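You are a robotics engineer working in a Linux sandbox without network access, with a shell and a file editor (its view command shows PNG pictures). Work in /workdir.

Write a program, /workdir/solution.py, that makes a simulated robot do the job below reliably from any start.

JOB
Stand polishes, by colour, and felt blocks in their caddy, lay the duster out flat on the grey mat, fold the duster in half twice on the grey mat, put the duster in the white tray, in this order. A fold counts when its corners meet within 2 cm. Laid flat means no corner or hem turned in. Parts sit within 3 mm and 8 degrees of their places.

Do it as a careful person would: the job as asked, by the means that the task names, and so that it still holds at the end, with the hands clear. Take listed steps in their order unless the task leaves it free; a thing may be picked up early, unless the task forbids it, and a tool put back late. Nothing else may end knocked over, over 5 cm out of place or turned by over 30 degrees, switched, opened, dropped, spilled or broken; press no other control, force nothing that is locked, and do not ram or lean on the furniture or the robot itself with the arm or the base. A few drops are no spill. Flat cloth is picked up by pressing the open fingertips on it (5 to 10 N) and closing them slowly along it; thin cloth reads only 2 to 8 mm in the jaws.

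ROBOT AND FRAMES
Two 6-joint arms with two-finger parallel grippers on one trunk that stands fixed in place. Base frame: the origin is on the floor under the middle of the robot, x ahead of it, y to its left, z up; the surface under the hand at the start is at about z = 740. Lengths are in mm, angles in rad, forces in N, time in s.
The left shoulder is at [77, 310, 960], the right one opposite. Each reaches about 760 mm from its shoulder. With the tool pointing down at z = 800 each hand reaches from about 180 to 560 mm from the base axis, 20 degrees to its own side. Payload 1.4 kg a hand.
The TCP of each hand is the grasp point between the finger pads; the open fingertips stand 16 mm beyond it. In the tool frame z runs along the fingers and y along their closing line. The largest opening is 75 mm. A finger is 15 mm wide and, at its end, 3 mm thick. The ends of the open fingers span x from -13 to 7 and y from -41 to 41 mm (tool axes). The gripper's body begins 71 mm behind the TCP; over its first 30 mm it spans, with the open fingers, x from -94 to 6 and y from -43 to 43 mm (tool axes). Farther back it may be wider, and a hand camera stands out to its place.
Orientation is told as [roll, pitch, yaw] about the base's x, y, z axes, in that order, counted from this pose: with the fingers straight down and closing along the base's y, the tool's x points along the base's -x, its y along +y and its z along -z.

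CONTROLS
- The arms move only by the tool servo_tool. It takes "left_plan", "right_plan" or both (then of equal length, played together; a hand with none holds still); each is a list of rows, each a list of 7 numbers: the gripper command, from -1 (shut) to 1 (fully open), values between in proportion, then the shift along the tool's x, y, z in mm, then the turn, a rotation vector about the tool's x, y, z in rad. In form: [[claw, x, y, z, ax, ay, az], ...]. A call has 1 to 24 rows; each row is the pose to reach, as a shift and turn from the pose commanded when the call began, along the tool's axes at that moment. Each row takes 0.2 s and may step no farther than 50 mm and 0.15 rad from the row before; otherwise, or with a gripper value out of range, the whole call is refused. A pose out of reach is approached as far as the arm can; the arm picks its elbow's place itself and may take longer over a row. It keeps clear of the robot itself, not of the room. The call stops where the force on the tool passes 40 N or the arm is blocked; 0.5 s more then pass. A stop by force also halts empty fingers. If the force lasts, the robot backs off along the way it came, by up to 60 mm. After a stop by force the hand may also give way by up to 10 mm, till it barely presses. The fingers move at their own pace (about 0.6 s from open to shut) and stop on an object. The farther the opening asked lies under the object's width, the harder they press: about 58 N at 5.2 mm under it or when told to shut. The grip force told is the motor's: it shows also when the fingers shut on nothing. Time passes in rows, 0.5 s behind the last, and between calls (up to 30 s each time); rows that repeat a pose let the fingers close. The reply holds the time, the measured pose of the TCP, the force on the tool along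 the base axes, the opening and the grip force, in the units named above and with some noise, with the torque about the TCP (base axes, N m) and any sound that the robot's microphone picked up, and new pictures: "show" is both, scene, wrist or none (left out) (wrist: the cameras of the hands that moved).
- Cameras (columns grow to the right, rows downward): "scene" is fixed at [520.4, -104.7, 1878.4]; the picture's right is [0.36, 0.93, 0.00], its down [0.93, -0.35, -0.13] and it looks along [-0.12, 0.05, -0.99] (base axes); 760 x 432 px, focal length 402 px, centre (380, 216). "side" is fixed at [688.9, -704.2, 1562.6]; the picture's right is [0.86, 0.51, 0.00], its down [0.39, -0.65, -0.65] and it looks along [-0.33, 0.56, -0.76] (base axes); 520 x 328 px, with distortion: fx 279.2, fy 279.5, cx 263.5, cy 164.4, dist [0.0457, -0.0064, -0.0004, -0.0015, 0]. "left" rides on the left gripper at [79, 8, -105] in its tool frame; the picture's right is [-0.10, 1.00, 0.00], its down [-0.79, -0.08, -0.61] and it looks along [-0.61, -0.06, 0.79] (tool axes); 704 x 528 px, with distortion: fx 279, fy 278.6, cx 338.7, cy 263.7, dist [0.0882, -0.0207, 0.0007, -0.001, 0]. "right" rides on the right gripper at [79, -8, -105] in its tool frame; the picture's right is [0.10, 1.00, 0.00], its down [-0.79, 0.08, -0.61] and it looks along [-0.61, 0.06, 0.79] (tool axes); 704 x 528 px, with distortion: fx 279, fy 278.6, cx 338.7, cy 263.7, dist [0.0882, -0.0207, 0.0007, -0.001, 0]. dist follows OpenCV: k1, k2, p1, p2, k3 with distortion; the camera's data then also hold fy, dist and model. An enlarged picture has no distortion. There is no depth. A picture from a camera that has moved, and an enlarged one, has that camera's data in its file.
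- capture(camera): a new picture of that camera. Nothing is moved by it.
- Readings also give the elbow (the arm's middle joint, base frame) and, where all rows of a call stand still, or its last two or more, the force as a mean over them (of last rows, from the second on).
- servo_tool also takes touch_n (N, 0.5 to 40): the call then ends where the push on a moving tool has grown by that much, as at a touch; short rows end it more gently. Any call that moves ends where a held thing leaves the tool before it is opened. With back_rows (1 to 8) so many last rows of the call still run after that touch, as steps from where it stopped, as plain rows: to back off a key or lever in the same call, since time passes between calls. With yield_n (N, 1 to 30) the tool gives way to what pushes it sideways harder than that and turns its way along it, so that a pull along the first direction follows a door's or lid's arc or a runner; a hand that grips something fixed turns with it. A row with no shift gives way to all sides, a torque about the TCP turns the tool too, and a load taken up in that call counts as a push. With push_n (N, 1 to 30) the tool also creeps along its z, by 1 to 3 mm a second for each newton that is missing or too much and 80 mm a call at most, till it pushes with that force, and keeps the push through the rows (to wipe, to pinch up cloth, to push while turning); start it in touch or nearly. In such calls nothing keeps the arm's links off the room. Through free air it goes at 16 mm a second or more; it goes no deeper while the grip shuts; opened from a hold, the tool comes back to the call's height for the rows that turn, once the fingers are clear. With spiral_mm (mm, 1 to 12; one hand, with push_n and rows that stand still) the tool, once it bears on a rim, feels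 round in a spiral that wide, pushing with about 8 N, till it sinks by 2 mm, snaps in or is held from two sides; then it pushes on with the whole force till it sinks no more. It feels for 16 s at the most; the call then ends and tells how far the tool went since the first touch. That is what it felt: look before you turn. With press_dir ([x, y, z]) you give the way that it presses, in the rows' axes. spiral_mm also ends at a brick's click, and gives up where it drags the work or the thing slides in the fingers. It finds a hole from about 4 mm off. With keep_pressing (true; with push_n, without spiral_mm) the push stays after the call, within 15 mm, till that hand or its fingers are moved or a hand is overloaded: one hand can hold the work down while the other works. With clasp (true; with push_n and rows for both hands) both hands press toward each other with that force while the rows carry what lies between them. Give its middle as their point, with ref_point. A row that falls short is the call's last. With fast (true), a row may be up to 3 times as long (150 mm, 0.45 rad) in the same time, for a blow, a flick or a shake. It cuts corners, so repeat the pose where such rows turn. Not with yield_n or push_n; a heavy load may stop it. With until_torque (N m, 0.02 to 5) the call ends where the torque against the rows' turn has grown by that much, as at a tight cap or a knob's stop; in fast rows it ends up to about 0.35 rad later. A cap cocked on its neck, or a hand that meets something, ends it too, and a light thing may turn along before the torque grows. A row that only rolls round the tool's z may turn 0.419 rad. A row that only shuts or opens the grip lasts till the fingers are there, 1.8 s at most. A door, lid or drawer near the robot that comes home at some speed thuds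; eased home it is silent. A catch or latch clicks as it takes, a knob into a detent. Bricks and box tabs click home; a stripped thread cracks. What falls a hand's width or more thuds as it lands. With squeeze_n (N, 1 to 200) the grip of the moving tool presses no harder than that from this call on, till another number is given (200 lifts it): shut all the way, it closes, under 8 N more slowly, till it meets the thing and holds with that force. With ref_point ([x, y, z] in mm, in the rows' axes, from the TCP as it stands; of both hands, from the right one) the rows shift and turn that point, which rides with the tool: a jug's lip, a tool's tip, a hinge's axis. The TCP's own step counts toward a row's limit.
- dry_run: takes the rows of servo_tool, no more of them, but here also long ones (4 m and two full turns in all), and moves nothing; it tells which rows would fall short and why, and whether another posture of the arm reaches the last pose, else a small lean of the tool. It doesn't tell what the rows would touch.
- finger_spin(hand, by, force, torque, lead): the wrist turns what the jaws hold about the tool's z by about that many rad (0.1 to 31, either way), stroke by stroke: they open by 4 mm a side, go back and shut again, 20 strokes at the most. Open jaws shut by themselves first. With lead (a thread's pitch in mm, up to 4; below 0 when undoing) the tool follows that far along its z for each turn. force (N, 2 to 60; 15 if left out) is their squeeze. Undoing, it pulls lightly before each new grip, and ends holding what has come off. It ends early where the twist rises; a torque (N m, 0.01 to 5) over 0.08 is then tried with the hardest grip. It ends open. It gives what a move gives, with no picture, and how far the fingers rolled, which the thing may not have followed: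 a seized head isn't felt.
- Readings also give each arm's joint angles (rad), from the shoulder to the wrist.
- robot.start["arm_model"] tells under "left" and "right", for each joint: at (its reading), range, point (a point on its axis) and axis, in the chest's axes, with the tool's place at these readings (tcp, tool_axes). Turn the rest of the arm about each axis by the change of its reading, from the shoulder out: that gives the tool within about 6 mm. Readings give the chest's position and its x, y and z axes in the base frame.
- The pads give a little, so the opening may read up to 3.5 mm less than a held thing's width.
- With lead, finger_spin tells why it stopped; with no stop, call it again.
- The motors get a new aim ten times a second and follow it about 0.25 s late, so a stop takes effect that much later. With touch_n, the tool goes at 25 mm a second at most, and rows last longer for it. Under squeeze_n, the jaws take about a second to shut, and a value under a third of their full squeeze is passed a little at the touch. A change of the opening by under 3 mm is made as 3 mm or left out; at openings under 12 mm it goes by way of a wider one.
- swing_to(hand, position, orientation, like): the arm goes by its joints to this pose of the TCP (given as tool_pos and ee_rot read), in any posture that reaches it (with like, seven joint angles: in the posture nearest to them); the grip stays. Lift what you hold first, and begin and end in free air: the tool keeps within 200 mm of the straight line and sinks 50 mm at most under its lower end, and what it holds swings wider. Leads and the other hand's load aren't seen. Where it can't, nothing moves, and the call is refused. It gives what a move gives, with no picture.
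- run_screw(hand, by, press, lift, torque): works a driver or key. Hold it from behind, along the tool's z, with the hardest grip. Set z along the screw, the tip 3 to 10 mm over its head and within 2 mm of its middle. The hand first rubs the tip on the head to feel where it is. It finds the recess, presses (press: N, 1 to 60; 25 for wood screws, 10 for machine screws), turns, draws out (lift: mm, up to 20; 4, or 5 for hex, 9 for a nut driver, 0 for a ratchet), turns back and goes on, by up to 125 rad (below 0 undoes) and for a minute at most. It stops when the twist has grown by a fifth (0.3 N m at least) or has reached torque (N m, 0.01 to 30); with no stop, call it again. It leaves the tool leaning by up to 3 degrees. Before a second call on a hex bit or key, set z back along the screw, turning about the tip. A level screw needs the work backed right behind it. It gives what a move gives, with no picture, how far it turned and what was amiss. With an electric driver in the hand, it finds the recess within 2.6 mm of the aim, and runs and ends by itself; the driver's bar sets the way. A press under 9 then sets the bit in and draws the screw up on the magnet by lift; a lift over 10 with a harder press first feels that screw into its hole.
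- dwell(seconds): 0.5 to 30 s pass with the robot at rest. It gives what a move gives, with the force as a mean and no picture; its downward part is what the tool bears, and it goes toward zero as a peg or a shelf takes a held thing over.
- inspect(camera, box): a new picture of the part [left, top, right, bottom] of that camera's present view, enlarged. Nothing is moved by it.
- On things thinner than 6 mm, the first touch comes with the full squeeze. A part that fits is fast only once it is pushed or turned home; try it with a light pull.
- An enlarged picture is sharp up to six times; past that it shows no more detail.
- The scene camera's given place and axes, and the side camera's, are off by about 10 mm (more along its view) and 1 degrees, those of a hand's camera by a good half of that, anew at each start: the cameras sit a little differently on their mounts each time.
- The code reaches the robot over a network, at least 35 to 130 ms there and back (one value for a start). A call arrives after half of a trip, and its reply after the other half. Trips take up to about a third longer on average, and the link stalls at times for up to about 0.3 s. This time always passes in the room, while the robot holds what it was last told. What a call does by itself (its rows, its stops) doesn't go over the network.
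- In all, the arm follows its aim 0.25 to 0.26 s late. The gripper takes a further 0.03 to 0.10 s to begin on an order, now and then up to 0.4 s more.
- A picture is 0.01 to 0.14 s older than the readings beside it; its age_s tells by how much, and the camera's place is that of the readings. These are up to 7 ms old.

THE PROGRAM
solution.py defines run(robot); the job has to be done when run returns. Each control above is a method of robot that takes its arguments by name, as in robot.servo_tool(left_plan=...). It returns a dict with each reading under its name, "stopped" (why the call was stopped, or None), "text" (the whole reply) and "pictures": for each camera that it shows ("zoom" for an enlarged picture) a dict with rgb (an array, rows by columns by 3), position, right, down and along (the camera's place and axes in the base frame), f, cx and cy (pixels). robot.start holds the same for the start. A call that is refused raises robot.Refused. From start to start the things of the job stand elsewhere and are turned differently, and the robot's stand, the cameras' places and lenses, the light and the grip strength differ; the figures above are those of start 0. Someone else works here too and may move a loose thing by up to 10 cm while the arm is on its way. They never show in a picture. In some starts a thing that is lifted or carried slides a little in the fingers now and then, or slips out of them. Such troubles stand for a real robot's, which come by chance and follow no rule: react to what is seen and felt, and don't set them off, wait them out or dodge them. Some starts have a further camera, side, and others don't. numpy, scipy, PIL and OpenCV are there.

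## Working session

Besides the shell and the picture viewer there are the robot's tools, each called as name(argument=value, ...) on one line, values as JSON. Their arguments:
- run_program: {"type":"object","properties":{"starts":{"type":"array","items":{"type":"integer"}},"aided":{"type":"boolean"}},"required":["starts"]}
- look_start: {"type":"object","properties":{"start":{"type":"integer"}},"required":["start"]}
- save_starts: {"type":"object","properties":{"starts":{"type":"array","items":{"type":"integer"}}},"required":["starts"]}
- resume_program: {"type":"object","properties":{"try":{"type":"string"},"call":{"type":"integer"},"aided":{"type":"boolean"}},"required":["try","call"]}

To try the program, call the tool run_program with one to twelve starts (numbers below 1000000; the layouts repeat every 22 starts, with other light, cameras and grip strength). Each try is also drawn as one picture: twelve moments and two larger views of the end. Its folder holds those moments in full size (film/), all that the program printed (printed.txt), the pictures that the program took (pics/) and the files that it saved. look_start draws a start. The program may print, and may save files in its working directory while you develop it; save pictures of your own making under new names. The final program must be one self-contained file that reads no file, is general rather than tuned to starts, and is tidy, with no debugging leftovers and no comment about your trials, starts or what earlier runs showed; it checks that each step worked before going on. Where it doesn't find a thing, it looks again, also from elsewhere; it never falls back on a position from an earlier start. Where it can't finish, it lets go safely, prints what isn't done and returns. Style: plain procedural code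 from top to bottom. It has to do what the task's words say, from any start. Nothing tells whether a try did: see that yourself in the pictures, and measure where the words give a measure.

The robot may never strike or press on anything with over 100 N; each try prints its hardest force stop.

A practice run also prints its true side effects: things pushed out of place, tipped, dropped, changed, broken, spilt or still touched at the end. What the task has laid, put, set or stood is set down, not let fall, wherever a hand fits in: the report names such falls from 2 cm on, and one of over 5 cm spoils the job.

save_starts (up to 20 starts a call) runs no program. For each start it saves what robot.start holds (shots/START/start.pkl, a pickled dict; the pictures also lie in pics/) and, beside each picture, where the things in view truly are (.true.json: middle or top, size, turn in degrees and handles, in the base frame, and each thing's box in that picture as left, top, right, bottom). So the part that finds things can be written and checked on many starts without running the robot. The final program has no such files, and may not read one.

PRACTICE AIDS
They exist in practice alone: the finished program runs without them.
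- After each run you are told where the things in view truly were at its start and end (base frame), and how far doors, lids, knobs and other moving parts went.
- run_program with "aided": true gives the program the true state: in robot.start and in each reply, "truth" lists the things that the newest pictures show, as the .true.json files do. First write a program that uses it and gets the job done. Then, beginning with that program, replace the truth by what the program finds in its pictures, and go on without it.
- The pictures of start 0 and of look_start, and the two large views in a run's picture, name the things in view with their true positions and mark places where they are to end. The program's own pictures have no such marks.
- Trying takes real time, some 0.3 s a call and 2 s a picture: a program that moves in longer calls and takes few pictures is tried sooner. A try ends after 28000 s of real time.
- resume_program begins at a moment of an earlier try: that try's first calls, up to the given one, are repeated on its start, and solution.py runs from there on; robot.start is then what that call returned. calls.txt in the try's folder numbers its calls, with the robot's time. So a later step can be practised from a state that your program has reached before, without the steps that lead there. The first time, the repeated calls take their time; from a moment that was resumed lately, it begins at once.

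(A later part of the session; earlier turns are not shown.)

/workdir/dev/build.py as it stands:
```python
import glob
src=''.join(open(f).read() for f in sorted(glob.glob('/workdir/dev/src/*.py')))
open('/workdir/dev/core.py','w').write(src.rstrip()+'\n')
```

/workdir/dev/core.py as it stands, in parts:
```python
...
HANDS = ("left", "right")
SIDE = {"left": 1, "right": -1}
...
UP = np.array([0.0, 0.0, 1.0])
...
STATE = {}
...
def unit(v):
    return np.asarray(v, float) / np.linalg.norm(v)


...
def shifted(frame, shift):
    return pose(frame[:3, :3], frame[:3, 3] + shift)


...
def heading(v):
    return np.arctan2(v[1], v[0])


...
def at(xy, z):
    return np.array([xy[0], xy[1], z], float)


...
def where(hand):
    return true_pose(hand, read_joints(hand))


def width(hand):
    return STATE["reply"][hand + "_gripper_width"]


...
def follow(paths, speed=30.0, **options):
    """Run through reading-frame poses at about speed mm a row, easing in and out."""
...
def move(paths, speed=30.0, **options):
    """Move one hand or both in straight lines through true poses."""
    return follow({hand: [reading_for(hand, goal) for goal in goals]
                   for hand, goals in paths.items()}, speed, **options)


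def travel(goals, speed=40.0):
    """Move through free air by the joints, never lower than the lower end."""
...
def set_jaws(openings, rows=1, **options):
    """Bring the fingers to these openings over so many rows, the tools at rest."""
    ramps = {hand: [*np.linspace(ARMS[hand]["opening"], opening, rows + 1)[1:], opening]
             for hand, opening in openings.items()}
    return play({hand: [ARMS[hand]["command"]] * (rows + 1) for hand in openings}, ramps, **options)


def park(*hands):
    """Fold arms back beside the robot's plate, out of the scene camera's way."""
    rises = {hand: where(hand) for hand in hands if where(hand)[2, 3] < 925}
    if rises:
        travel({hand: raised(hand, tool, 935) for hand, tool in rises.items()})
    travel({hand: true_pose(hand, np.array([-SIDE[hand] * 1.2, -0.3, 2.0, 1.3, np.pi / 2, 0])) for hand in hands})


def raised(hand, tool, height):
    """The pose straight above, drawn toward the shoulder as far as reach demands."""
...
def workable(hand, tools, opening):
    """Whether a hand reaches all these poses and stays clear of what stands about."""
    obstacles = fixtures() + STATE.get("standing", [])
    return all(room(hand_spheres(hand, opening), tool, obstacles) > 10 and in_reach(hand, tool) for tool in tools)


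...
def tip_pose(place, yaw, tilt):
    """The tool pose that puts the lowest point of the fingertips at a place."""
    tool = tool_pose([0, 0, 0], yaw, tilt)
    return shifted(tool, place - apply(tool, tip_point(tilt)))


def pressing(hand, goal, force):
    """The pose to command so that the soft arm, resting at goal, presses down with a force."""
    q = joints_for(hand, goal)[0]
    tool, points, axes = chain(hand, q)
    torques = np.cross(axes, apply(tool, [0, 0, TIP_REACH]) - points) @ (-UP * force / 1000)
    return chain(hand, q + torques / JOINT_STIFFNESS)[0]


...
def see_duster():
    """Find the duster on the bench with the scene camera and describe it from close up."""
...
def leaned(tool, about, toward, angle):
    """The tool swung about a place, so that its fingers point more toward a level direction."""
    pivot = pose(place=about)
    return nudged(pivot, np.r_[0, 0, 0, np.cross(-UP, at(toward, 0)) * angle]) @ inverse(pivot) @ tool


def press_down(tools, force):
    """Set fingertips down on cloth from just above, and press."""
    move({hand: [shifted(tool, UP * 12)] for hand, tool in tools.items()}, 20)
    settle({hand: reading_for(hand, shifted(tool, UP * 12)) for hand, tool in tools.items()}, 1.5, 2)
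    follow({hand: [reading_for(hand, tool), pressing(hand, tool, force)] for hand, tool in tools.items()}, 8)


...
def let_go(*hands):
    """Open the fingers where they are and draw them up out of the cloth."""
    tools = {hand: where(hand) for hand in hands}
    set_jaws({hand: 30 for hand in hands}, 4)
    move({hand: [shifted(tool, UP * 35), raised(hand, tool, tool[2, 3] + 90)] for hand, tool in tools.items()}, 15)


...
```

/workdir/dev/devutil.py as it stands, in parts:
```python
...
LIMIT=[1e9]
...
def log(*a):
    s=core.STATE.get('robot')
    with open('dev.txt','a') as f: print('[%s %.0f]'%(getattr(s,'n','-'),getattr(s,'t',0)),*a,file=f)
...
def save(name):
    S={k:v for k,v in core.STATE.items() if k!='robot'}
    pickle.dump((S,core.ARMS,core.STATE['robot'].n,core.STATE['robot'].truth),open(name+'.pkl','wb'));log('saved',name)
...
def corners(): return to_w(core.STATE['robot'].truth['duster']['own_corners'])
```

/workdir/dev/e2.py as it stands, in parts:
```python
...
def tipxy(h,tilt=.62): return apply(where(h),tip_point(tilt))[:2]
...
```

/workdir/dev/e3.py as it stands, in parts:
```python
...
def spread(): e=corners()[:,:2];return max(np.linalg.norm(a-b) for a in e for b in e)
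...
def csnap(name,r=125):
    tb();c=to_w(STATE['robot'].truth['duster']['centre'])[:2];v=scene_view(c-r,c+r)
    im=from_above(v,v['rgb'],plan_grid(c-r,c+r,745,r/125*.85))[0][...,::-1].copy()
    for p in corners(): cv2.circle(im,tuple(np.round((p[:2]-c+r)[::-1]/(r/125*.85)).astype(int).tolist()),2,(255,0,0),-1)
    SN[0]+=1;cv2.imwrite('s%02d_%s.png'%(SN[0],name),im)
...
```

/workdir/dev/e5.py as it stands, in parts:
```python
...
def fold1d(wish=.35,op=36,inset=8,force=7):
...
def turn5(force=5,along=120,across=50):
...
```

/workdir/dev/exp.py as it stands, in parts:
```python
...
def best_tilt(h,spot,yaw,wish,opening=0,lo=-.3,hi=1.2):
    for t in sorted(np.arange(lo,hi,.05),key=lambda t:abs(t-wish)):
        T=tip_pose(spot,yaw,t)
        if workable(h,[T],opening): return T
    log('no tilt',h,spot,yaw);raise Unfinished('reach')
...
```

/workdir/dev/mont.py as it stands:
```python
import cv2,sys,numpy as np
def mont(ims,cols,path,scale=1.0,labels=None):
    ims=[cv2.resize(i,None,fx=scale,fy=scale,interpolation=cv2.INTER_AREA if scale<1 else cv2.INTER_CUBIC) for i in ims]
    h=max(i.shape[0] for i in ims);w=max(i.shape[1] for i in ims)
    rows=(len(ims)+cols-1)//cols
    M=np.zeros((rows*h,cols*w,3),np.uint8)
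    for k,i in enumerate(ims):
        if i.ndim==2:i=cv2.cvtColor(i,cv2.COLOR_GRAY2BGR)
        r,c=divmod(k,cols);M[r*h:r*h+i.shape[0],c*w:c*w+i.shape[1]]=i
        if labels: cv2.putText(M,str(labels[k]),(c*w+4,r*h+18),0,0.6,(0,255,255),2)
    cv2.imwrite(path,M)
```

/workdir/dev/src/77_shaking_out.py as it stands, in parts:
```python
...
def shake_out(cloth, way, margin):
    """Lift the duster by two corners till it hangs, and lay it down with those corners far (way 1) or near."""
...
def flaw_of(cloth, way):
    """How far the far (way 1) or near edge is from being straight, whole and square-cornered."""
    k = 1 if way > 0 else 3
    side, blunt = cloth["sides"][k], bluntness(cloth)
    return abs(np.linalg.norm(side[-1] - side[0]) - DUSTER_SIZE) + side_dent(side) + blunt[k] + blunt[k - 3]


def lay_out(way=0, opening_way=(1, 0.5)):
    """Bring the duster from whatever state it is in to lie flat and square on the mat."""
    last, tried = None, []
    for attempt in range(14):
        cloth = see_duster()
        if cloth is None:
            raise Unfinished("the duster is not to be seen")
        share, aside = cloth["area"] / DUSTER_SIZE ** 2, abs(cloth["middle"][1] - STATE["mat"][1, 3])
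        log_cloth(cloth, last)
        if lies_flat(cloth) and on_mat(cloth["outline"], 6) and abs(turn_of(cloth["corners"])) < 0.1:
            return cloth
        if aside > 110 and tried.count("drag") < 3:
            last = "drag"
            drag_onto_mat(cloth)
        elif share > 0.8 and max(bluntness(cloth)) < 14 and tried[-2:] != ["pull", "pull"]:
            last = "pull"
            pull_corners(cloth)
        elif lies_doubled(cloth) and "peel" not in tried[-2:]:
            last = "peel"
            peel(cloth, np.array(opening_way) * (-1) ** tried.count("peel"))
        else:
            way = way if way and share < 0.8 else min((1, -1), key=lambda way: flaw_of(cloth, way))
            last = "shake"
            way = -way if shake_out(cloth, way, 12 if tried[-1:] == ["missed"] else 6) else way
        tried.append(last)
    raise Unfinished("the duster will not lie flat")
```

```bash
cd /workdir/dev; sed -n 1,150p e2.py; sed -n 1,91p e3.py; cat sh1.sh
```

```text
from exp import *
def sliding_paths(hand,spots):
    for swing in (0,.4,-.4,.8,-.8,1.2,-1.2):
        path=[]
        for p in spots:
            tools=(tip_pose(at(p,CLOTH_Z+1),bearing_to(hand,p)-SIDE[hand]*swing,t) for t in (.55,.65,.45,.72,.35,.25))
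            path.append(next((T for T in tools if workable(hand,[T],0)),None))
            if path[-1] is None: break
        else: yield swing,path
def plan_turn(d,along=120,across=50,ex=-15):
    m=STATE['mat'][:2,3];c=d['corners']
    u=unit(c[2]+c[3]-c[0]-c[1]);n=np.array([u[1],-u[0]]);total=-heading(u)
    goal=np.array([m[0]+ex,np.clip(55,m[1]-70,m[1]+70)]);best=None
    P={}
    for h in HANDS:
        r=SIDE[h]*(u*along-n*across)
        P[h]=list(sliding_paths(h,[d['middle']+(goal-d['middle'])*[min(1,s*2.5),s**3]+rot(UP*total*s)[:2,:2]@r for s in np.linspace(0,1,9)]))
    opts=[(min(min(gap_between_arms({'left':a[k],'right':b[k]},0) for k in (6,8)),70)-12*(abs(sa)+abs(sb)),sa,sb,a,b) for sa,a in P['left'] for sb,b in P['right']]
    return max(opts,key=lambda o:o[0]) if opts else [len(P[h]) for h in HANDS]
def turn3(force=5,**k):
    d=see_duster();sc,sa,sb,a,b=plan_turn(d,**k);log('turn',round(sc),sa,sb);P={'left':a,'right':b}
    hover({h:P[h][0] for h in HANDS},0);press_down({h:P[h][0] for h in HANDS},force)
    follow({h:[pressing(h,T,force) for T in P[h][1:]] for h in HANDS},10)
    move({h:[P[h][-1],shifted(P[h][-1],UP*30)] for h in HANDS},8);park(*HANDS);msnap('turned');log('T',errs());log(cloth_text(see_duster()))
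def tipxy(h,tilt=.62): return apply(where(h),tip_point(tilt))[:2]
def rollof(h): 
    y=where(h)[:3,1];return np.degrees(y[2]*np.sign(y[0]))
def mirror(p,a,b):
    n=unit(b-a)[::-1]*[1,-1];return p-2*((p-a)@n)*n
REC=[]
def ptrial2(op=44,force=6,opl=50,ins=18,insl=20,rate=4.5,final=False,tilt=.62,endx=-110,level=False,bias={'left':0,'right':0}):
    m=STATE['mat'][:2,3];d=see_duster();c=d['corners'];c0=corners()[:,:2]
    tr=unit(c[1]-c[0]);across=np.array([-tr[1],tr[0]]);mids={'right':c[:2].mean(0),'left':.6*c[:2].mean(0)+.4*c[2:].mean(0)}
    G={};P={};O={'left':opl,'right':op};S={}
    for h,side in (('right',d['sides'][0]),('left',d['sides'][2])):
        inw=-SIDE[h]*across;st=S[h]=side[np.abs((side-mids[h])@tr-bias[h]).argmin()]+inw*(ins if h=='right' else insl)
        G[h]=best_tilt(h,at(st,744),heading(inw),tilt,O[h],.5,.76)
    set_jaws(O);travel({h:raised(h,shifted(G[h],at(SIDE[h]*across*40,0)),900) for h in HANDS});travel({h:raised(h,shifted(G[h],at(SIDE[h]*across*10,0)),830) for h in HANDS})
    press_down(G,force)
    r0=[rollof(h) for h in HANDS]
    if level:
        for _ in range(2):
            play({h:[leaned(ARMS[h]['command'],apply(read_pose(h),[0,0,16]),tr,-np.radians(rollof(h)))] for h in HANDS})
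    r1=[rollof(h) for h in HANDS];t0={h:tipxy(h) for h in HANDS};w0=[width(h) for h in HANDS]
    for h in HANDS: set_jaws({h:0},int(op/rate))
    t1={h:tipxy(h) for h in HANDS};r2=[rollof(h) for h in HANDS]
    v=scene_view(d['outline'].min(0)-25,d['outline'].max(0)+25);c1=tb()
    far=np.argsort(-c0[:,0]);B=[i for i in far if i in (0,1)];T=[i for i in far if i in (2,3)]
    g=(c1-c0)@tr
    pe=[c1[X[0]]-mirror(c1[X[1]],t1['left'],t1['right']) for X in (B,T)]
    txt='PT W %.1f %.1f roll %s %s tip0 %s tip1 %s gB %s gT %s pred %s'%(width('left'),width('right'),np.array(r0),np.array(r1),np.array([(t0[h]-S[h])@tr for h in HANDS]),np.array([(t1[h]-S[h])@tr for h in HANDS]),g[B].round(),g[T].round(),np.round(pe).astype(int).tolist())
    rec=dict(view=v,before=d,c0=c0,c1=c1,t0=t0,t1=t1,S=S,r=[r0,r1,r2],w=[w0,[width(h) for h in HANDS]],tools={h:where(h) for h in HANDS},B=B,T=T,m=m,tr=tr);REC.append(rec)
    ok=2.3<width('right')<6.5 and width('left')>1.5
    if ok and (final==1 or final==2 and np.abs(pe).max()<8):
        for h in HANDS: P[h]=fold_path(h,S[h],S[h]+[m[0]+endx-d['middle'][0],0],heading(-SIDE[h]*across),tilt,tr)
        move({h:[shifted(G[h],UP*15)] for h in HANDS},10);move(P,15);rec['down']=tb();let_go(*HANDS);final=True
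    else:
        final=False;set_jaws({h:O[h]+6 for h in HANDS},8);move({h:[shifted(G[h],UP*40)] for h in HANDS},10)
    move({h:[shifted(where(h),at(SIDE[h]*across*60,20))] for h in HANDS});park(*HANDS)
    e=rec['end']=tb();rec['final']=final
    log(txt,'B-T',np.round([e[B[0]]-e[T[0]],e[B[1]]-e[T[1]]]).astype(int).tolist())
    if final: msnap('fold2');log('F2 down',I([rec['down'][X[0]]-rec['down'][X[1]] for X in (B,T)]),'got',np.round([e[X[0]]-e[X[1]] for X in (B,T)]).astype(int).tolist(),'max %.1f'%max(np.linalg.norm(a-b) for a in e for b in e));save('fold2')
    pickle.dump(REC,open('rec.pkl','wb'))
    return final
def bulge(side):
    return (side[len(side)*2//5:len(side)*3//5].mean(0)-side[0])@(unit(side[-1]-side[0])[::-1]*[1,-1])
def plan1(cloth,way,far=50,inset=8,wish=.55):
    corners,middle=cloth['corners'],STATE['mat'][:2,3]
    ends={'right':corners[:2].mean(0),'left':corners[2:].mean(0)}
    across=unit(ends['left']-ends['right']);trailing=-way*np.array([across[1],-across[0]])
    grips,paths={},{}
    for hand,side in (('right',cloth['sides'][0]),('left',cloth['sides'][2])):
        inward=-SIDE[hand]*across
        start=side[np.argsort(np.abs((side-ends[hand])@trailing))[:7]].mean(0)+inset*inward
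        end=start+middle+[far if way>0 else -125,0]-cloth['middle']
        grips[hand]=best_tilt(hand,at(start,CLOTH_Z),heading(inward),wish,36,.4,.76)
        for tilt in (wish,.65,.72,.45):
            paths[hand]=fold_path(hand,start,end,heading(inward),tilt,trailing)
            if paths[hand]: break
    return grips,paths
def fold1c():
    d=see_duster();way=1 if bulge(d['sides'][1])>bulge(d['sides'][3]) else -1
    G,P=plan1(d,way);c0=corners();hover(G,36);press_down(G,7);F=[STATE['reply'][h+'_force'][2] for h in HANDS];t0=[tipxy(h)-apply(G[h],[7,0,16])[:2] for h in HANDS]
    set_jaws({h:0 for h in HANDS},8);tb();g=(corners()-c0)[:,0];move({h:[shifted(G[h],UP*15)] for h in HANDS},10)
    log('W1',way,[width(h) for h in HANDS],'F',F,'tip',np.round(t0).astype(int).tolist(),'g',g.round());move(P,15);let_go(*HANDS);park(*HANDS);msnap('fold1');log('F1',errs())
    STATE['open']='left' if way>0 else 'right'
def fold2c(op=40,opc=40,force=6,ins=6.5,insc=20,tilt=.62,endx=-110,order='S',share=.3,look=False):
    m=STATE['mat'][:2,3];d=see_duster();c=d['corners'];c0=corners()[:,:2]
    o=STATE['open'];oc=c[:2] if o=='right' else c[:1:-1];cc=c[2:] if o=='right' else c[:2]
    tr=unit(oc[1]-oc[0]);across=np.array([-tr[1],tr[0]])
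    G={};P={};S={};O={h:op if h==o else opc for h in HANDS}
    for h,side in (('right',d['sides'][0]),('left',d['sides'][2])):
        mid=oc.mean(0)+(h!=o)*share*(cc.mean(0)-oc.mean(0))
        inw=-SIDE[h]*across;st=S[h]=side[np.argsort(np.abs((side-mid)@tr))[:7]].mean(0)+inw*(ins if h==o else insc)
        G[h]=best_tilt(h,at(st,743 if h==o else 744),heading(inw),tilt,O[h],.5,.76)
        P[h]=fold_path(h,st,st+[m[0]+endx-d['middle'][0],0],heading(inw),tilt,tr)
    set_jaws(O);travel({h:raised(h,shifted(G[h],at(SIDE[h]*across*40,0)),900) for h in HANDS});travel({h:raised(h,shifted(G[h],at(SIDE[h]*across*10,0)),830) for h in HANDS})
    press_down(G,force)
    r0=[rollof(h) for h in HANDS];t0={h:tipxy(h) for h in HANDS}
    for hs in {'S':[HANDS],'O':[[o],[h for h in HANDS if h!=o]],'C':[[h for h in HANDS if h!=o],[o]]}[order]: set_jaws({h:0 for h in hs},9)
    t1={h:tipxy(h) for h in HANDS};w=[width(h) for h in HANDS]
    v=scene_view(d['outline'].min(0)-25,d['outline'].max(0)+25);c1=tb()
    far=np.argsort(-c0[:,0]);lo=(2,3) if o=='left' else (0,1);B=[i for i in far if i in lo];T=[i for i in far if i not in lo]
    g=(c1-c0)@tr;I=lambda x:np.round(x).astype(int).tolist()
    log('PT0 B-T',I([c0[B[0]]-c0[T[0]],c0[B[1]]-c0[T[1]]]),'W',w,'roll',np.array(r0),'tip0',I([t0[h]-S[h] for h in HANDS]),'tip1',I([(t1[h]-S[h])@tr for h in HANDS]),'gB',I(g[B]),'gT',I(g[T]),'pred',I([c1[X[0]]-mirror(c1[X[1]],t1['left'],t1['right']) for X in (B,T)]))
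    rec=dict(view=v,before=d,c0=c0,c1=c1,t0=t0,t1=t1,S=S,w=w,tools={h:where(h) for h in HANDS},B=B,T=T,m=m,tr=tr)
    move({h:[shifted(G[h],UP*15)] for h in HANDS},10)
    if look: zsnap('up',o);STATE['wc']=None;zsnap('upc',[h for h in HANDS if h!=o][0]);STATE['wc']=None
    move(P,15);rec['down']=tb();w=[width(h) for h in HANDS];let_go(*HANDS)
    move({h:[shifted(where(h),at(SIDE[h]*across*60,20))] for h in HANDS});park(*HANDS)
    msnap('fold2');e=rec['end']=corners()[:,:2];pickle.dump(rec,open('rec.pkl','wb'))
    log('F2 down',I([rec['down'][X[0]]-rec['down'][X[1]] for X in (B,T)]),'got',I([e[X[0]]-e[X[1]] for X in (B,T)]),'B-T',I([e[B[0]]-e[T[0]],e[B[1]]-e[T[1]]]),w,'max %.1f'%max(np.linalg.norm(a-b) for a in e for b in e));save('fold2')
def fold2d(s,op=40,opc=40,force=6,fc=6,ins=6.5,insc=20,tilt=.62,tc=.62,endx=-110,order='S',share=.3,kind='along',bias=3,spread=0,rollin=0,look=True):
    m=STATE['mat'][:2,3];d=see_duster();c=d['corners'];c0=corners()[:,:2]
    o=STATE['open'];k=[h for h in HANDS if h!=o][0];oc=c[:2] if o=='right' else c[:1:-1];cc=c[2:] if o=='right' else c[:2]
    tr=unit(oc[1]-oc[0]);across=np.array([-tr[1],tr[0]])
    G={};G1={};P={};S={};O={o:op,k:opc};F={o:force,k:fc}
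    for h,side in (('right',d['sides'][0]),('left',d['sides'][2])):
        mid=oc.mean(0)+(h!=o)*share*(cc.mean(0)-oc.mean(0))+tr*bias
        inw=-SIDE[h]*across;st=S[h]=side[np.argsort(np.abs((side-mid)@tr))[:7]].mean(0)+inw*(ins if h==o else insc)
        en=st+[m[0]+endx-d['middle'][0],0]
        if h==k and kind=='across':
            c_=at(st-inw*opc/2,744.3);G[h]=leaned(best_tilt(h,c_,heading(tr),tc,opc,.2,.76),c_,inw,-.02);G1[h]=shifted(G[h],at(inw*(opc/2-1),0))
            P[h]=fold_path(h,st-inw*spread,en-inw*spread,heading(tr),.3,tr)
            P[h]=[leaned(T,apply(T,[0,0,16]),inw,rollin*min(1,(i+1)/3)) for i,T in enumerate(P[h])]
        else:
            t=tilt if h==o else tc
            G[h]=G1[h]=best_tilt(h,at(st,743 if h==o else 744),heading(inw),t,O[h],.3,.76)
            P[h]=fold_path(h,st-inw*spread*(h==k),en-inw*spread*(h==k),heading(inw),t,tr)
    log('gap',round(gap_between_arms(G,40)),[round(gap_between_arms({h:P[h][i] for h in HANDS},0)) for i in (3,9)])
    set_jaws(O);travel({h:raised(h,shifted(G[h],at(SIDE[h]*across*40,0)),900) for h in HANDS});travel({h:raised(h,shifted(G[h],at(SIDE[h]*across*10,0)),830) for h in HANDS})
    press_down(G,force)
    if fc!=force: follow({k:[pressing(k,G[k],fc)]},8)
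    for hs in {'S':[HANDS],'O':[[o],[k]],'C':[[k],[o]]}[order]:
        n=int(max(O[h] for h in hs)/4.5);u=np.r_[np.linspace(0,1,n+1)[1:],1]
        play({h:[blend(pressing(h,G[h],F[h]),pressing(h,G1[h],F[h]),x) for x in u] for h in hs},{h:O[h]*(1-u) for h in hs})
    t1={h:tipxy(h) for h in HANDS};w=[width(h) for h in HANDS];c1=tb()
    far=np.argsort(-c0[:,0]);lo=(2,3) if o=='left' else (0,1);B=[i for i in far if i in lo];T=[i for i in far if i not in lo]
    g=(c1-c0)@tr;I=lambda x:np.round(x).astype(int).tolist()
    log('PT W',w,'gB',I(g[B]),'gT',I(g[T]),'pred',I([c1[X[0]]-mirror(c1[X[1]],t1['left'],t1['right']) for X in (B,T)]))
    move({h:[shifted(G1[h],UP*15)] for h in HANDS},10)
    if look: zsnap('upc',k);STATE['wc']=None
    move({h:P[h][:4] for h in HANDS},15);tb();z=corners()[:,2]
    if look: zsnap('hang',k);STATE['wc']=None
    move({h:P[h][4:] for h in HANDS},15);w=[width(h) for h in HANDS]
    if look: zsnap('down',k);STATE['wc']=None
    let_go(*HANDS)
    move({h:[shifted(where(h),at(SIDE[h]*across*60,20))] for h in HANDS});park(*HANDS)
    msnap('fold2');e=corners()[:,:2]
    log('F2 hang',I([z[X[0]]-z[X[1]] for X in (B,T)]),'got',I([e[X[0]]-e[X[1]] for X in (B,T)]),w,'max %.1f'%max(np.linalg.norm(a-b) for a in e for b in e));save('fold2')
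from p1 import *
I=lambda x:np.round(x).astype(int).tolist()
def spread(): e=corners()[:,:2];return max(np.linalg.norm(a-b) for a in e for b in e)
def fold2e(op=64,opc=64,force=8,ins=18,insc=15,tilt=.62,way=1,order='S',bias=0,look=True,pull=0):
    m=STATE['mat'][:2,3];d=see_duster();c=d['corners'];c0=corners()[:,:2]
    o=STATE['open'];k=[h for h in HANDS if h!=o][0];oc=c[:2] if o=='right' else c[:1:-1];cc=c[2:] if o=='right' else c[:2]
    ax=unit(oc[1]-oc[0]);across=np.array([-ax[1],ax[0]]);tr=-way*ax
    G={};P={};S={};O={o:op,k:opc}
    for dy in (-70,-40,-10,20,50):
      for h,side in (('right',d['sides'][0]),('left',d['sides'][2])):
        mid=oc.mean(0)+(h!=o)*.3*(cc.mean(0)-oc.mean(0))+ax*bias
        inw=-SIDE[h]*across;st=S[h]=side[np.argsort(np.abs((side-mid)@ax))[:7]].mean(0)+inw*(ins if h==o else insc)
        en=st+m+[15 if way>0 else -110,dy]-d['middle']
        G[h]=best_tilt(h,at(st,744),heading(inw),tilt,O[h],.3,.76)
        P[h]=fold_path(h,st-inw*pull,en-inw*pull,heading(inw),tilt,tr)
      if all(P.values()): break
    set_jaws(O);travel({h:raised(h,shifted(G[h],at(SIDE[h]*across*40,0)),900) for h in HANDS});travel({h:raised(h,shifted(G[h],at(SIDE[h]*across*10,0)),830) for h in HANDS})
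    press_down(G,force)
    for hs in {'S':[HANDS],'O':[[o],[k]],'C':[[k],[o]]}[order]: set_jaws({h:0 for h in hs},int(max(O[h] for h in hs)/4.5))
    t1={h:tipxy(h) for h in HANDS};w=[width(h) for h in HANDS];c1=tb()
    far=np.argsort(-c0[:,0]);lo=(2,3) if o=='left' else (0,1);B=[i for i in far if i in lo];T=[i for i in far if i not in lo]
    g=(c1-c0)@ax
    log('PT dy',dy,'B-T',I([c0[B[0]]-c0[T[0]],c0[B[1]]-c0[T[1]]]),'W',w,'gB',I(g[B]),'gT',I(g[T]),'pred',I([c1[X[0]]-mirror(c1[X[1]],t1['left'],t1['right']) for X in (B,T)]))
    move({h:[shifted(G[h],UP*15)] for h in HANDS},10)
    move({h:P[h][:4] for h in HANDS},15);tb();z=corners()[:,2]
    if look: wsnap('hang',k)
    move({h:P[h][4:] for h in HANDS},15);w=[width(h) for h in HANDS];e0=tb()
    let_go(*HANDS)
    move({h:[shifted(where(h),at(SIDE[h]*across*60,20))] for h in HANDS});park(*HANDS)
    csnap('fold2');e=corners()[:,:2]
    log('F2 hang',I([z[X[0]]-z[X[1]] for X in (B,T)]),'down',I([e0[X[0]]-e0[X[1]] for X in (B,T)]),'got',I([e[X[0]]-e[X[1]] for X in (B,T)]),'B-T',I(e[B[0]]-e[T[0]]),w,'max %.1f'%spread());save('fold2')
def csnap(name,r=125):
    tb();c=to_w(STATE['robot'].truth['duster']['centre'])[:2];v=scene_view(c-r,c+r)
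    im=from_above(v,v['rgb'],plan_grid(c-r,c+r,745,r/125*.85))[0][...,::-1].copy()
    for p in corners(): cv2.circle(im,tuple(np.round((p[:2]-c+r)[::-1]/(r/125*.85)).astype(int).tolist()),2,(255,0,0),-1)
    SN[0]+=1;cv2.imwrite('s%02d_%s.png'%(SN[0],name),im)
def true_tray():
    t=STATE['robot'].truth['white tray'];return to_w(t['top'])[:2],wrapped(np.radians(t['yaw'])+yaw_of(STATE['mat']),np.pi/2)
def transfer(op=64,s=42,force=8,high=50,back=25):
    h='right';d=see_duster();c=d['corners'];ty,yaw=true_tray();u=unit(c[1]-c[3]);v=direction(yaw-np.pi/4)
    st=c[1]-u*s;L=np.linalg.norm(c[1]-c[3]);G=best_tilt(h,at(st,746),heading(u),.45,op,.2,.76)
    en=ty+v*(L/2-s-back);rim=ty-v*141
    hover({h:G},op);press_down({h:G},force);set_jaws({h:0},int(op/4.5));w=width(h);move({h:[shifted(G,UP*12)]},10)
    log('TR W',w,width(h),'spread %.1f'%(tb() is None or spread()))
    pts=[(st+u*15,765),((st+u*15+rim-v*45)/2,775),(rim-v*45,765+high*.8),(rim,765+high),((rim+en)/2,765+high),(en-v*15,785),(en,770)]
    path=[best_tilt(h,at(p,z),heading(u)+wrapped(heading(v)-heading(u))*min(1,i/2),.5,0,.2,1.0) for i,(p,z) in enumerate(pts)]
    move({h:path[:4]},12);csnap('rim',170);move({h:path[4:]},12);log('TR in',width(h),'spread %.1f'%(tb() is None or spread()))
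    move({h:[best_tilt(h,at(en,754),heading(v),.5,0,.2,1.0)]},6);set_jaws({h:45},6);move({h:[shifted(where(h),UP*45-at(v*25,0))]},12);park(h)
    csnap('tray',150);t2=true_tray();log('TR end spread %.1f'%spread(),I(corners()-at(t2[0],744)),'tray moved',I(t2[0]-ty),STATE['robot'].truth['duster']['top_z']);save('tray')
def corner_grip(h,corner,inward,s,op):
    """tool for a pinch on the diagonal, s from the corner"""
    p=corner+inward*s;b=bearing_to(h,p);ys=[heading(inward)+k*np.pi/2 for k in range(4)]
    for y in sorted(ys,key=lambda y:abs(wrapped(y-b))):
        for t in (.5,.6,.4,.7,.3):
            T=tip_pose(at(p,CLOTH_Z),y,t)
            if workable(h,[T,shifted(T,UP*40)],op): return T,y,t
def shake(side,s=32,op=32,top=1050):
    m=STATE['mat'][:2,3];d=see_duster();c=d['corners'];ks={'right':0,'left':3} if side==3 else {'right':1,'left':2};way=-1 if side==3 else 1
    G={};P={};E={}
    for h,k in ks.items():
        inw=unit(unit(c[k-1]-c[k])+unit(c[k-3]-c[k]));G[h],y,t=corner_grip(h,c[k],inw,s,op);st=c[k]+inw*s
        en=m-[10,0]+SQUARE[k]-unit(SQUARE[k])*(s+2);y+=wrapped(heading(-SQUARE[k])-heading(inw));tr=np.array([-way,0.])
        spots=[at(st,790),at(st+tr*60,880),at(en+tr*200,980),at(en+tr*300,top),at(en+tr*300,top+10),at(en+tr*260,1015),at(en+tr*190,960),at(en+tr*110,880),at(en+tr*50,810),at(en+tr*15,772),at(en,764)]
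        P[h]=[]
        for p in spots:
            o=[leaned(tip_pose(p,y,t),p,direction(bearing_to(h,p)),a) for a in (0,.15,.3,.45,.6,.75,.9,-.15,-.3)];P[h].append(next((T for T in o if workable(h,[T],0)),None))
        E[h]=tip_pose(at(en,CLOTH_Z+1),y,t);E[h]=E[h] if workable(h,[E[h]],0) else shifted(P[h][-1],-UP*20)
    log('SH plan',side,[[T is not None for T in P[h]].count(False) for h in HANDS])
    if any(T is None for h in HANDS for T in P[h]): return
    pinch(G,op);log('SH W',[width(h) for h in HANDS])
    move({h:P[h][:5] for h in HANDS},20);STATE['robot'].dwell(seconds=.5);tb();log('SH hang',I(corners()[:,2]),[width(h) for h in HANDS]);move({h:P[h][5:] for h in HANDS},15)
    follow({h:[reading_for(h,E[h]),pressing(h,E[h],4)] for h in HANDS},6);set_jaws({h:op+4 for h in HANDS},7);move({h:[shifted(E[h],UP*35)] for h in HANDS},10);park(*HANDS);msnap('shake');log('SH',cloth_text(see_duster()),blunt(see_duster()))
def blunt(d):
    out=[]
    for k in range(4):
        L=[]
        for side in (d['sides'][k],d['sides'][k-1][::-1]):
            r=np.linalg.norm(side-side[0],axis=1);q=side[(r>35)&(r<90)]
            if len(q)<5: return None
            L.append((q.mean(0),np.linalg.svd(q-q.mean(0))[2][0]))
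        t=np.linalg.lstsq(np.c_[L[0][1],-L[1][1]],L[1][0]-L[0][0],rcond=None)[0];x=L[0][0]+t[0]*L[0][1]
        out.append(round(float(np.linalg.norm(d['outline']-x,axis=1).min()),1))
    return out
def lay2(n=4):
    m=STATE['mat'][:2,3]
    for it in range(n+1):
        d=see_duster();log('L',cloth_text(d),blunt(d),STATE['robot'].truth['duster']['lies_open'])
        if lies_flat(d) and on_mat(d['outline'],8) and abs(turn_of(d['corners']))<.1: return True
        if it==n: return False
        if abs(d['middle'][1]-m[1])>75: drag_onto_mat(d)
        else: pull_corners(d)
# usage: sh1.sh n cols [w h]: log and pictures of the newest n runs
cd /workdir; ds=$(ls runs | sort -V | tail -$1); date +%H:%M
for d in $ds; do echo == $d; grep -vE "saved|${5:-zzz}" runs/$d/dev.txt | cut -d']' -f2- | cut -c1-170; tail -3 runs/$d/printed.txt | cut -c1-200; done; cd dev; rm -f ../out/a.png; python3 - $2 ${3:-360} ${4:-270} "${6:-.}" $ds <<'P'
import sys,glob,re
from mont import *
W,H=int(sys.argv[2]),int(sys.argv[3])
fs=[f for r in sys.argv[5:] for f in sorted(glob.glob('/workdir/runs/'+r+'/s[0-9]*.png')) if re.search(sys.argv[4],f.split('/')[-1])]
def fit(i): s=min(W/i.shape[1],H/i.shape[0]);return cv2.resize(i,None,fx=s,fy=s,interpolation=cv2.INTER_AREA)
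if fs: mont([fit(cv2.imread(f)) for f in fs],int(sys.argv[1]),'/workdir/out/a.png',1,[f.split('/')[-2].split('start')[1]+' '+f.split('/')[-1][4:-4] for f in fs])
P
```

```bash
cd /workdir/dev; grep -n "^def " exp.py e4.py; sed -n '/^def cal/,/^def /p;/^def errs/,/^def /p;/^def tb/,/^def /p;/^def best_tilt/,/^def /p;/^def zsnap/,/^def /p;/^def pop/,/^def /p' exp.py; cat /workdir/runs/066_start5/dev.txt; ls /workdir/runs | tail -20
```

```text
exp.py:5:def keepkp(h):
exp.py:9:def pinch0(G,opening=32,force=7,rows=8,z=743,name='',above=True):
exp.py:24:def release(G,opening=36,force=3,z=744,rows=6,name=''):
exp.py:33:def arc(G0,G1,height,z0=758,z1=752,n=12,speed=15):
exp.py:42:def cal(robot):
exp.py:49:def msnap(name):
exp.py:51:def zsnap(name,hand,w=70):
exp.py:58:def epinch(G,depth=22,opening=32,force=7,rows=8,z=743,name='',follow_in=1.0,lift=15,roll=0,verbose=True):
exp.py:82:def reach_tilt(h,xy,z,yaw,least=.3,most=.72):
exp.py:87:def az(h,xy): return heading(np.array(xy)-ARMS[h]['points'][0,:2])
exp.py:88:def stroke0(S,force=5,opening=0,name=''):
exp.py:103:def leaned0(place,yaw,tilt,toward,lean):
exp.py:107:def errs():
exp.py:110:def fold1(inset=40,opening=36,tilt=.45,name=''):
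exp.py:128:def fold2(h,inset=50,opening=40,tilt=.45,force=7,name='',way=1):
exp.py:143:def watch(name,o):
exp.py:150:def fold2b(h,inset=75,opening=40,tilt=.45,force=7,way=-1,path=None,o=None):
exp.py:164:def cloth_text(d):
exp.py:167:def lay_out():
exp.py:175:def dpinch(h,p,yaw,tilt,opening,force,name='d'):
exp.py:183:def ctext():
exp.py:186:def fold1b(path,inset=40,opening=36,tilt=.45,name='',spread=0):
exp.py:199:def ssnap(name,c=None,r=190,z=800):
exp.py:206:def apart(T,opening=0):
exp.py:209:def best_tilt(h,spot,yaw,wish,opening=0,lo=-.3,hi=1.2):
exp.py:214:def foldB2(off=15,op_far=44,op_near=30,in_far=26,in_near=16,look=True,pull=4):
exp.py:238:def dry(P):
exp.py:244:def slide_path(h,spots):
exp.py:253:def turn2(along=120,across=50,way=-1,force=5,shift=-25,look=True):
exp.py:266:def foldB1(op={'left':44,'right':60},ins={'left':18,'right':21},tilt=.65,look=True,endx=-110,force=7):
exp.py:287:def pop():
exp.py:291:def foldB(kind='along',op=44,ins=18,off=0,force=7,tilt=.62,opl=40,insl=18,roll=.08,look=True,endx=-110,rate=4.5,offl=0,pre=None,tries=1):
exp.py:324:def tb():
exp.py:326:def ptrial(seq,op,force,opl=50,ins=18,insl=20,rate=4.5,final=False,tilt=.62,endx=-110):
e4.py:2:def lpath(h,spots,yaw,tilt,toward,leans,opening=0):
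e4.py:9:def sfold(n,depth=36,op=36,force=7,ins=None,tilt=.58,x0=-110,lean=.4,over=0,rf=3,look=True,air=0,extra=6,short=6,to=.3,tc=.7,oi=4.5,f2=7):
e4.py:56:def ufold(n,e=37.5,op=38,force=7,tilt=.58,to=.45,tc=.68,oi=4.5,ci=18,x0=40,rf=3,look=True,extra=4,short=0,opc=None,rel_='iron'):
e4.py:111:def rfold(op=38,force=7,to=.55,tc=.62,oi=4.5,ci=20,so=20,sc=-12,lift=22,op2=36,z2=748,endx=-110,look=True,bias=0,lean=.4,way=1):
e4.py:141:def tubetest(x,ins,op,force,tilt=.6,h='right'):
e4.py:149:def shut(hands,op,v):
e4.py:156:def lab(n=12,op=36,force=7):
def cal(robot):
    begin(robot)
    for h in HANDS: set_up_arm(h)
    park(*HANDS)
    calibrate_scene_camera()
    for h in HANDS: calibrate_arm(h)
    save('cal')
def msnap(name):
def zsnap(name,hand,w=70):
    v=STATE['scene'];a=ARMS[hand]
    c=STATE.get('wc') or hand_view(hand);STATE['wc']=c
    u=project(c,[0,0,10],a['mount'])
    r=STATE['robot'].inspect(camera=hand,box=[int(u[0]-w*1.33),int(u[1]-w*1.2),int(u[0]+w*1.33),int(u[1]+w*.8)])
    SN[0]+=1;im=r['pictures']['zoom']['rgb'][...,::-1]
    cv2.imwrite('s%02d_%s.png'%(SN[0],name),cv2.resize(np.clip((im/255.)**.75*255,0,255).astype('uint8'),(400,300),interpolation=cv2.INTER_AREA))
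def epinch(G,depth=22,opening=32,force=7,rows=8,z=743,name='',follow_in=1.0,lift=15,roll=0,verbose=True):
def errs():
    c=corners();D=lambda i,j:round(float(np.linalg.norm(c[i]-c[j])),1)
    return 'near-far L %s R %s | left-right near %s far %s | diag %s %s'%(D(0,3),D(1,2),D(0,1),D(2,3),D(0,2),D(1,3))
def fold1(inset=40,opening=36,tilt=.45,name=''):
def best_tilt(h,spot,yaw,wish,opening=0,lo=-.3,hi=1.2):
    for t in sorted(np.arange(lo,hi,.05),key=lambda t:abs(t-wish)):
        T=tip_pose(spot,yaw,t)
        if workable(h,[T],opening): return T
    log('no tilt',h,spot,yaw);raise Unfinished('reach')
def foldB2(off=15,op_far=44,op_near=30,in_far=26,in_near=16,look=True,pull=4):
def pop():
    for f in sorted(glob.glob('/workdir/dev/q/*.todo')):
        try: os.rename(f,f[:-4]+'taken');p=eval(open(f[:-4]+'taken').read());log('PARAM',p);return p
        except OSError: pass
def foldB(kind='along',op=44,ins=18,off=0,force=7,tilt=.62,opl=40,insl=18,roll=.08,look=True,endx=-110,rate=4.5,offl=0,pre=None,tries=1):
def tb():
    STATE['robot'].capture(camera='scene');c=corners()[:,:2];return c
def ptrial(seq,op,force,opl=50,ins=18,insl=20,rate=4.5,final=False,tilt=.62,endx=-110):
[60 100] saved cal
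[62 100] L c [[-226, -473], [76, -485], [80, -186], [-222, -172]] L [301. 302. 299. 302.] D [420. 432.] A 0.985 dent [ 8.  6.  9. 12.] [1.9, 1.7, 0.9, 2.5] 1.0
[80 150] L c [[-229, -123], [75, -143], [68, 155], [-197, 179]] L [304. 305. 298. 266.] D [407. 422.] A 0.936 dent [ 8. 15. 22.  8.] [0.5, 1.3, 1.2, 0.6] 0.98
[93 174] L c [[-180, -118], [121, -147], [141, 152], [-153, 181]] L [300. 302. 300. 295.] D [419. 427.] A 0.981 dent [ 7. 10.  9.  9.] [0.1, 1.5, 0.8, 0.8] 1.0
[93 174] saved laid
[105 196] W1 1 [2.2, 2.2] tilt [0.35, 0.35] tip [[0, 1], [-1, -1]] g [19, 19, -17, -14]
[114 218] F1 [[-6, 4], [-1, 4]]
[114 218] saved fold1
[128 249] saved turned
[130 249] tilt [0.3, 0.7] gap 11 [11, 11] B-T [[-4, -1], [-5, -5]]
[141 274] M W [2.5, 1.8] tip [[0, 1], [0, -2]] g [20, 20, -13, -13] pred [[-4, 1], [5, 6]]
[148 280] M hang [[-16, 0, -4], [-15, -5, 5], [14, -2, -2], [18, 6, 2]] 10 [2.5, 1.8]
[159 304] F2 down [[4, -6], [-16, -5], [6, 2], [6, 9]] [2.5, 1.8] rel [[4, -6], [-16, -5], [6, 2], [6, 9]] max 25.2
[159 304] saved fold2
058_start39
059_start39
060_start39
061_start1
061_start15
061_start23
061_start5
062_start39
063_start39
064_start39
065_start39
066_start1
066_start15
066_start16
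066_start17
066_start2
066_start5
066_start7
066_start9
067_start5
```

```bash
cd /workdir/dev; python3 - <<'P'
import re
s=open('src/77_shaking_out.py').read()
old=s[s.index("            way = way if way and share"):s.index("        tried.append(last)")]
new='''            way = way if way and share < 0.8 else min((1, -1), key=lambda way: flaw_of(cloth, way))
            last = "shake" if shake_out(cloth, way, 12 if last == "missed" else 6) else "missed"
            way = -way if last == "shake" else way
'''
s=s.replace(old,new)
open('src/77_shaking_out.py','w').write(s)
P
python3 build.py
cat > e6.py <<'P'
from e5 import *
import pickle,time
REC=[]
def shot():
    d=see_duster();tb();v=d['view'];return dict(view=v,corners=corners(),outline=d['outline'],c=d['corners'])
def mfold2(op=40,opc=40,force=7,fc=7,oi=9,ci=18,to=.3,tc=.72,endx=-150,top=150,run=190,share=.3,bias=0,skew=0,lean=.3,pull=0,speed=12,side=0):
    m=STATE['mat'][:2,3];d=see_duster();c=d['corners'];c0=corners()[:,:2];R=dict(before=dict(view=d['view'],corners=corners(),outline=d['outline'],c=c),m=m)
    o=STATE['open'];k=[h for h in HANDS if h!=o][0];oc=c[:2] if o=='right' else c[:1:-1];cc=c[2:] if o=='right' else c[:2]
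    ax=unit(oc[1]-oc[0]);across=np.array([-ax[1],ax[0]])
    G={};P={};S={};O={o:op,k:opc};TL={o:to,k:tc};F={o:force,k:fc}
    z0=corners()[:,2];srt=np.argsort(c0@ax);ix=[*sorted(srt[:2],key=lambda i:i not in STATE['B']),*sorted(srt[2:],key=lambda i:i not in STATE['B'])]
    for h,sd in (('right',d['sides'][0]),('left',d['sides'][2])):
        mid=oc.mean(0)+(h!=o)*(share*(cc.mean(0)-oc.mean(0))+ax*skew)+ax*bias
        inw=-SIDE[h]*across;st=S[h]=sd[np.argsort(np.abs((sd-mid)@ax))[:7]].mean(0)+inw*(oi if h==o else ci)
        G[h]=best_tilt(h,at(st,743 if h==o else 744),heading(inw),TL[h],O[h],-.6,.8);TL[h]=float(np.arcsin(G[h][:2,2]@inw))
        en=st+[m[0]+endx-d['middle'][0],0]-inw*pull
        spots=[at(st,795),at(st*.7+(en+ax*run)*.3,742+top*.72),*[at(en+ax*run*a+across*side*(1-a),742+z) for a,z in ((1,top),(.92,top-12),(.72,top*.8),(.48,top*.58),(.26,top*.35),(.1,22),(0,11))]]
        P[h]=[]
        for p,l in zip(spots,[0,.1,.2,.2,.25]+[lean]*4):
            opts=sorted(itertools.product(np.arange(-.6,.76,.1),(0,-.1,.1,.2,.3)),key=lambda o:abs(o[0]-l)+2*abs(o[1]))
            P[h].append(next(T for T in (leaned(tip_pose(p,heading(inw),TL[h]+t),p,ax,a) for a,t in opts) if workable(h,[T],0)))
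    set_jaws(O);travel({h:raised(h,shifted(G[h],at(SIDE[h]*across*50,0)),900) for h in HANDS});move({h:[shifted(G[h],at(SIDE[h]*across*15,60))] for h in HANDS})
    press_down(G,force)
    if fc!=force: follow({k:[pressing(k,G[k],fc)]},8)
    t0=[tipxy(h,TL[h])-S[h] for h in (o,k)]
    set_jaws({h:0 for h in HANDS},int(max(O.values())/4.5))
    q=tb();t=[tipxy(h,TL[h])-S[h] for h in (o,k)];W=[width(o),width(k)]
    move({h:[shifted(G[h],UP*15)] for h in HANDS},10)
    move({h:P[h][:3] for h in HANDS},speed);tb();z=corners()
    move({h:P[h][3:] for h in HANDS},speed);w=[width(o),width(k)]
    let_go(*HANDS);move({h:[shifted(where(h),at(SIDE[h]*across*60,20))] for h in HANDS});park(*HANDS)
    R['after']=shot();e=corners()[:,:2];A=np.array([ax,across]).T
    R.update(ix=ix,ax=ax,S=S,t0=t0,t1=t,W=W,w=w,g=((q-c0)@ax)[ix],hang=z,TL=TL,spread=spread())
    log('F2 B-T',I(np.array([c0[ix[0]]-c0[ix[1]],c0[ix[2]]-c0[ix[3]]])@A),'W',W,'g',I(R['g']),'rel',I((e-e.mean(0))[ix]@A),'max %.1f'%spread());csnap('fold2')
    return R
def cycles(pick,n=9):
    way,ow=0,(1,.5);rng=np.random.default_rng()
    for trial in range(n):
        t0=STATE['robot'].t
        d=core.lay_out(way,ow);log('LAID t %.0f'%(STATE['robot'].t-t0),I(corners()[:,:2]-STATE['mat'][:2,3]));save('laid%d'%trial)
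        c0=corners()[:,:2];fold1d();srt=np.argsort(c0[:,0]);STATE['B']=srt[2:] if STATE['open']=='left' else srt[:2]
        R1=shot();e=corners()[:,:2];D=np.sort([np.linalg.norm(a-b) for a,b in itertools.combinations(e,2)])
        if D[1]>22:
            log('BAD1',I(D));REC.append(dict(f1=R1));way,ow=1,((1,0) if STATE['open']=='left' else (-1,0));continue
        turn5();save('turned%d'%trial);p=pick(rng);log('P',p)
        R=mfold2(**p);R.update(f1=R1,p=p);REC.append(R);pickle.dump(REC,open('rec.pkl','wb'));save('fold2_%d'%trial)
        way,ow=1,(0,1)
P
cat > ../solution.py <<'P'
import sys,os; sys.path.insert(0,'/workdir/dev')
from e6 import *
def pick(rng):
    ci,op,fc=[(18,40,7),(10,56,10),(7,44,10)][rng.integers(3)]
    return dict(ci=ci,op=op,opc=op,fc=fc,oi=int(rng.choice([9,11])),lean=float(rng.choice([.3,.6])),skew=3)
@guarded
def run(robot):
    LIMIT[0]=1100;cal(robot);cycles(pick)
P
```

```text
(no output)
```

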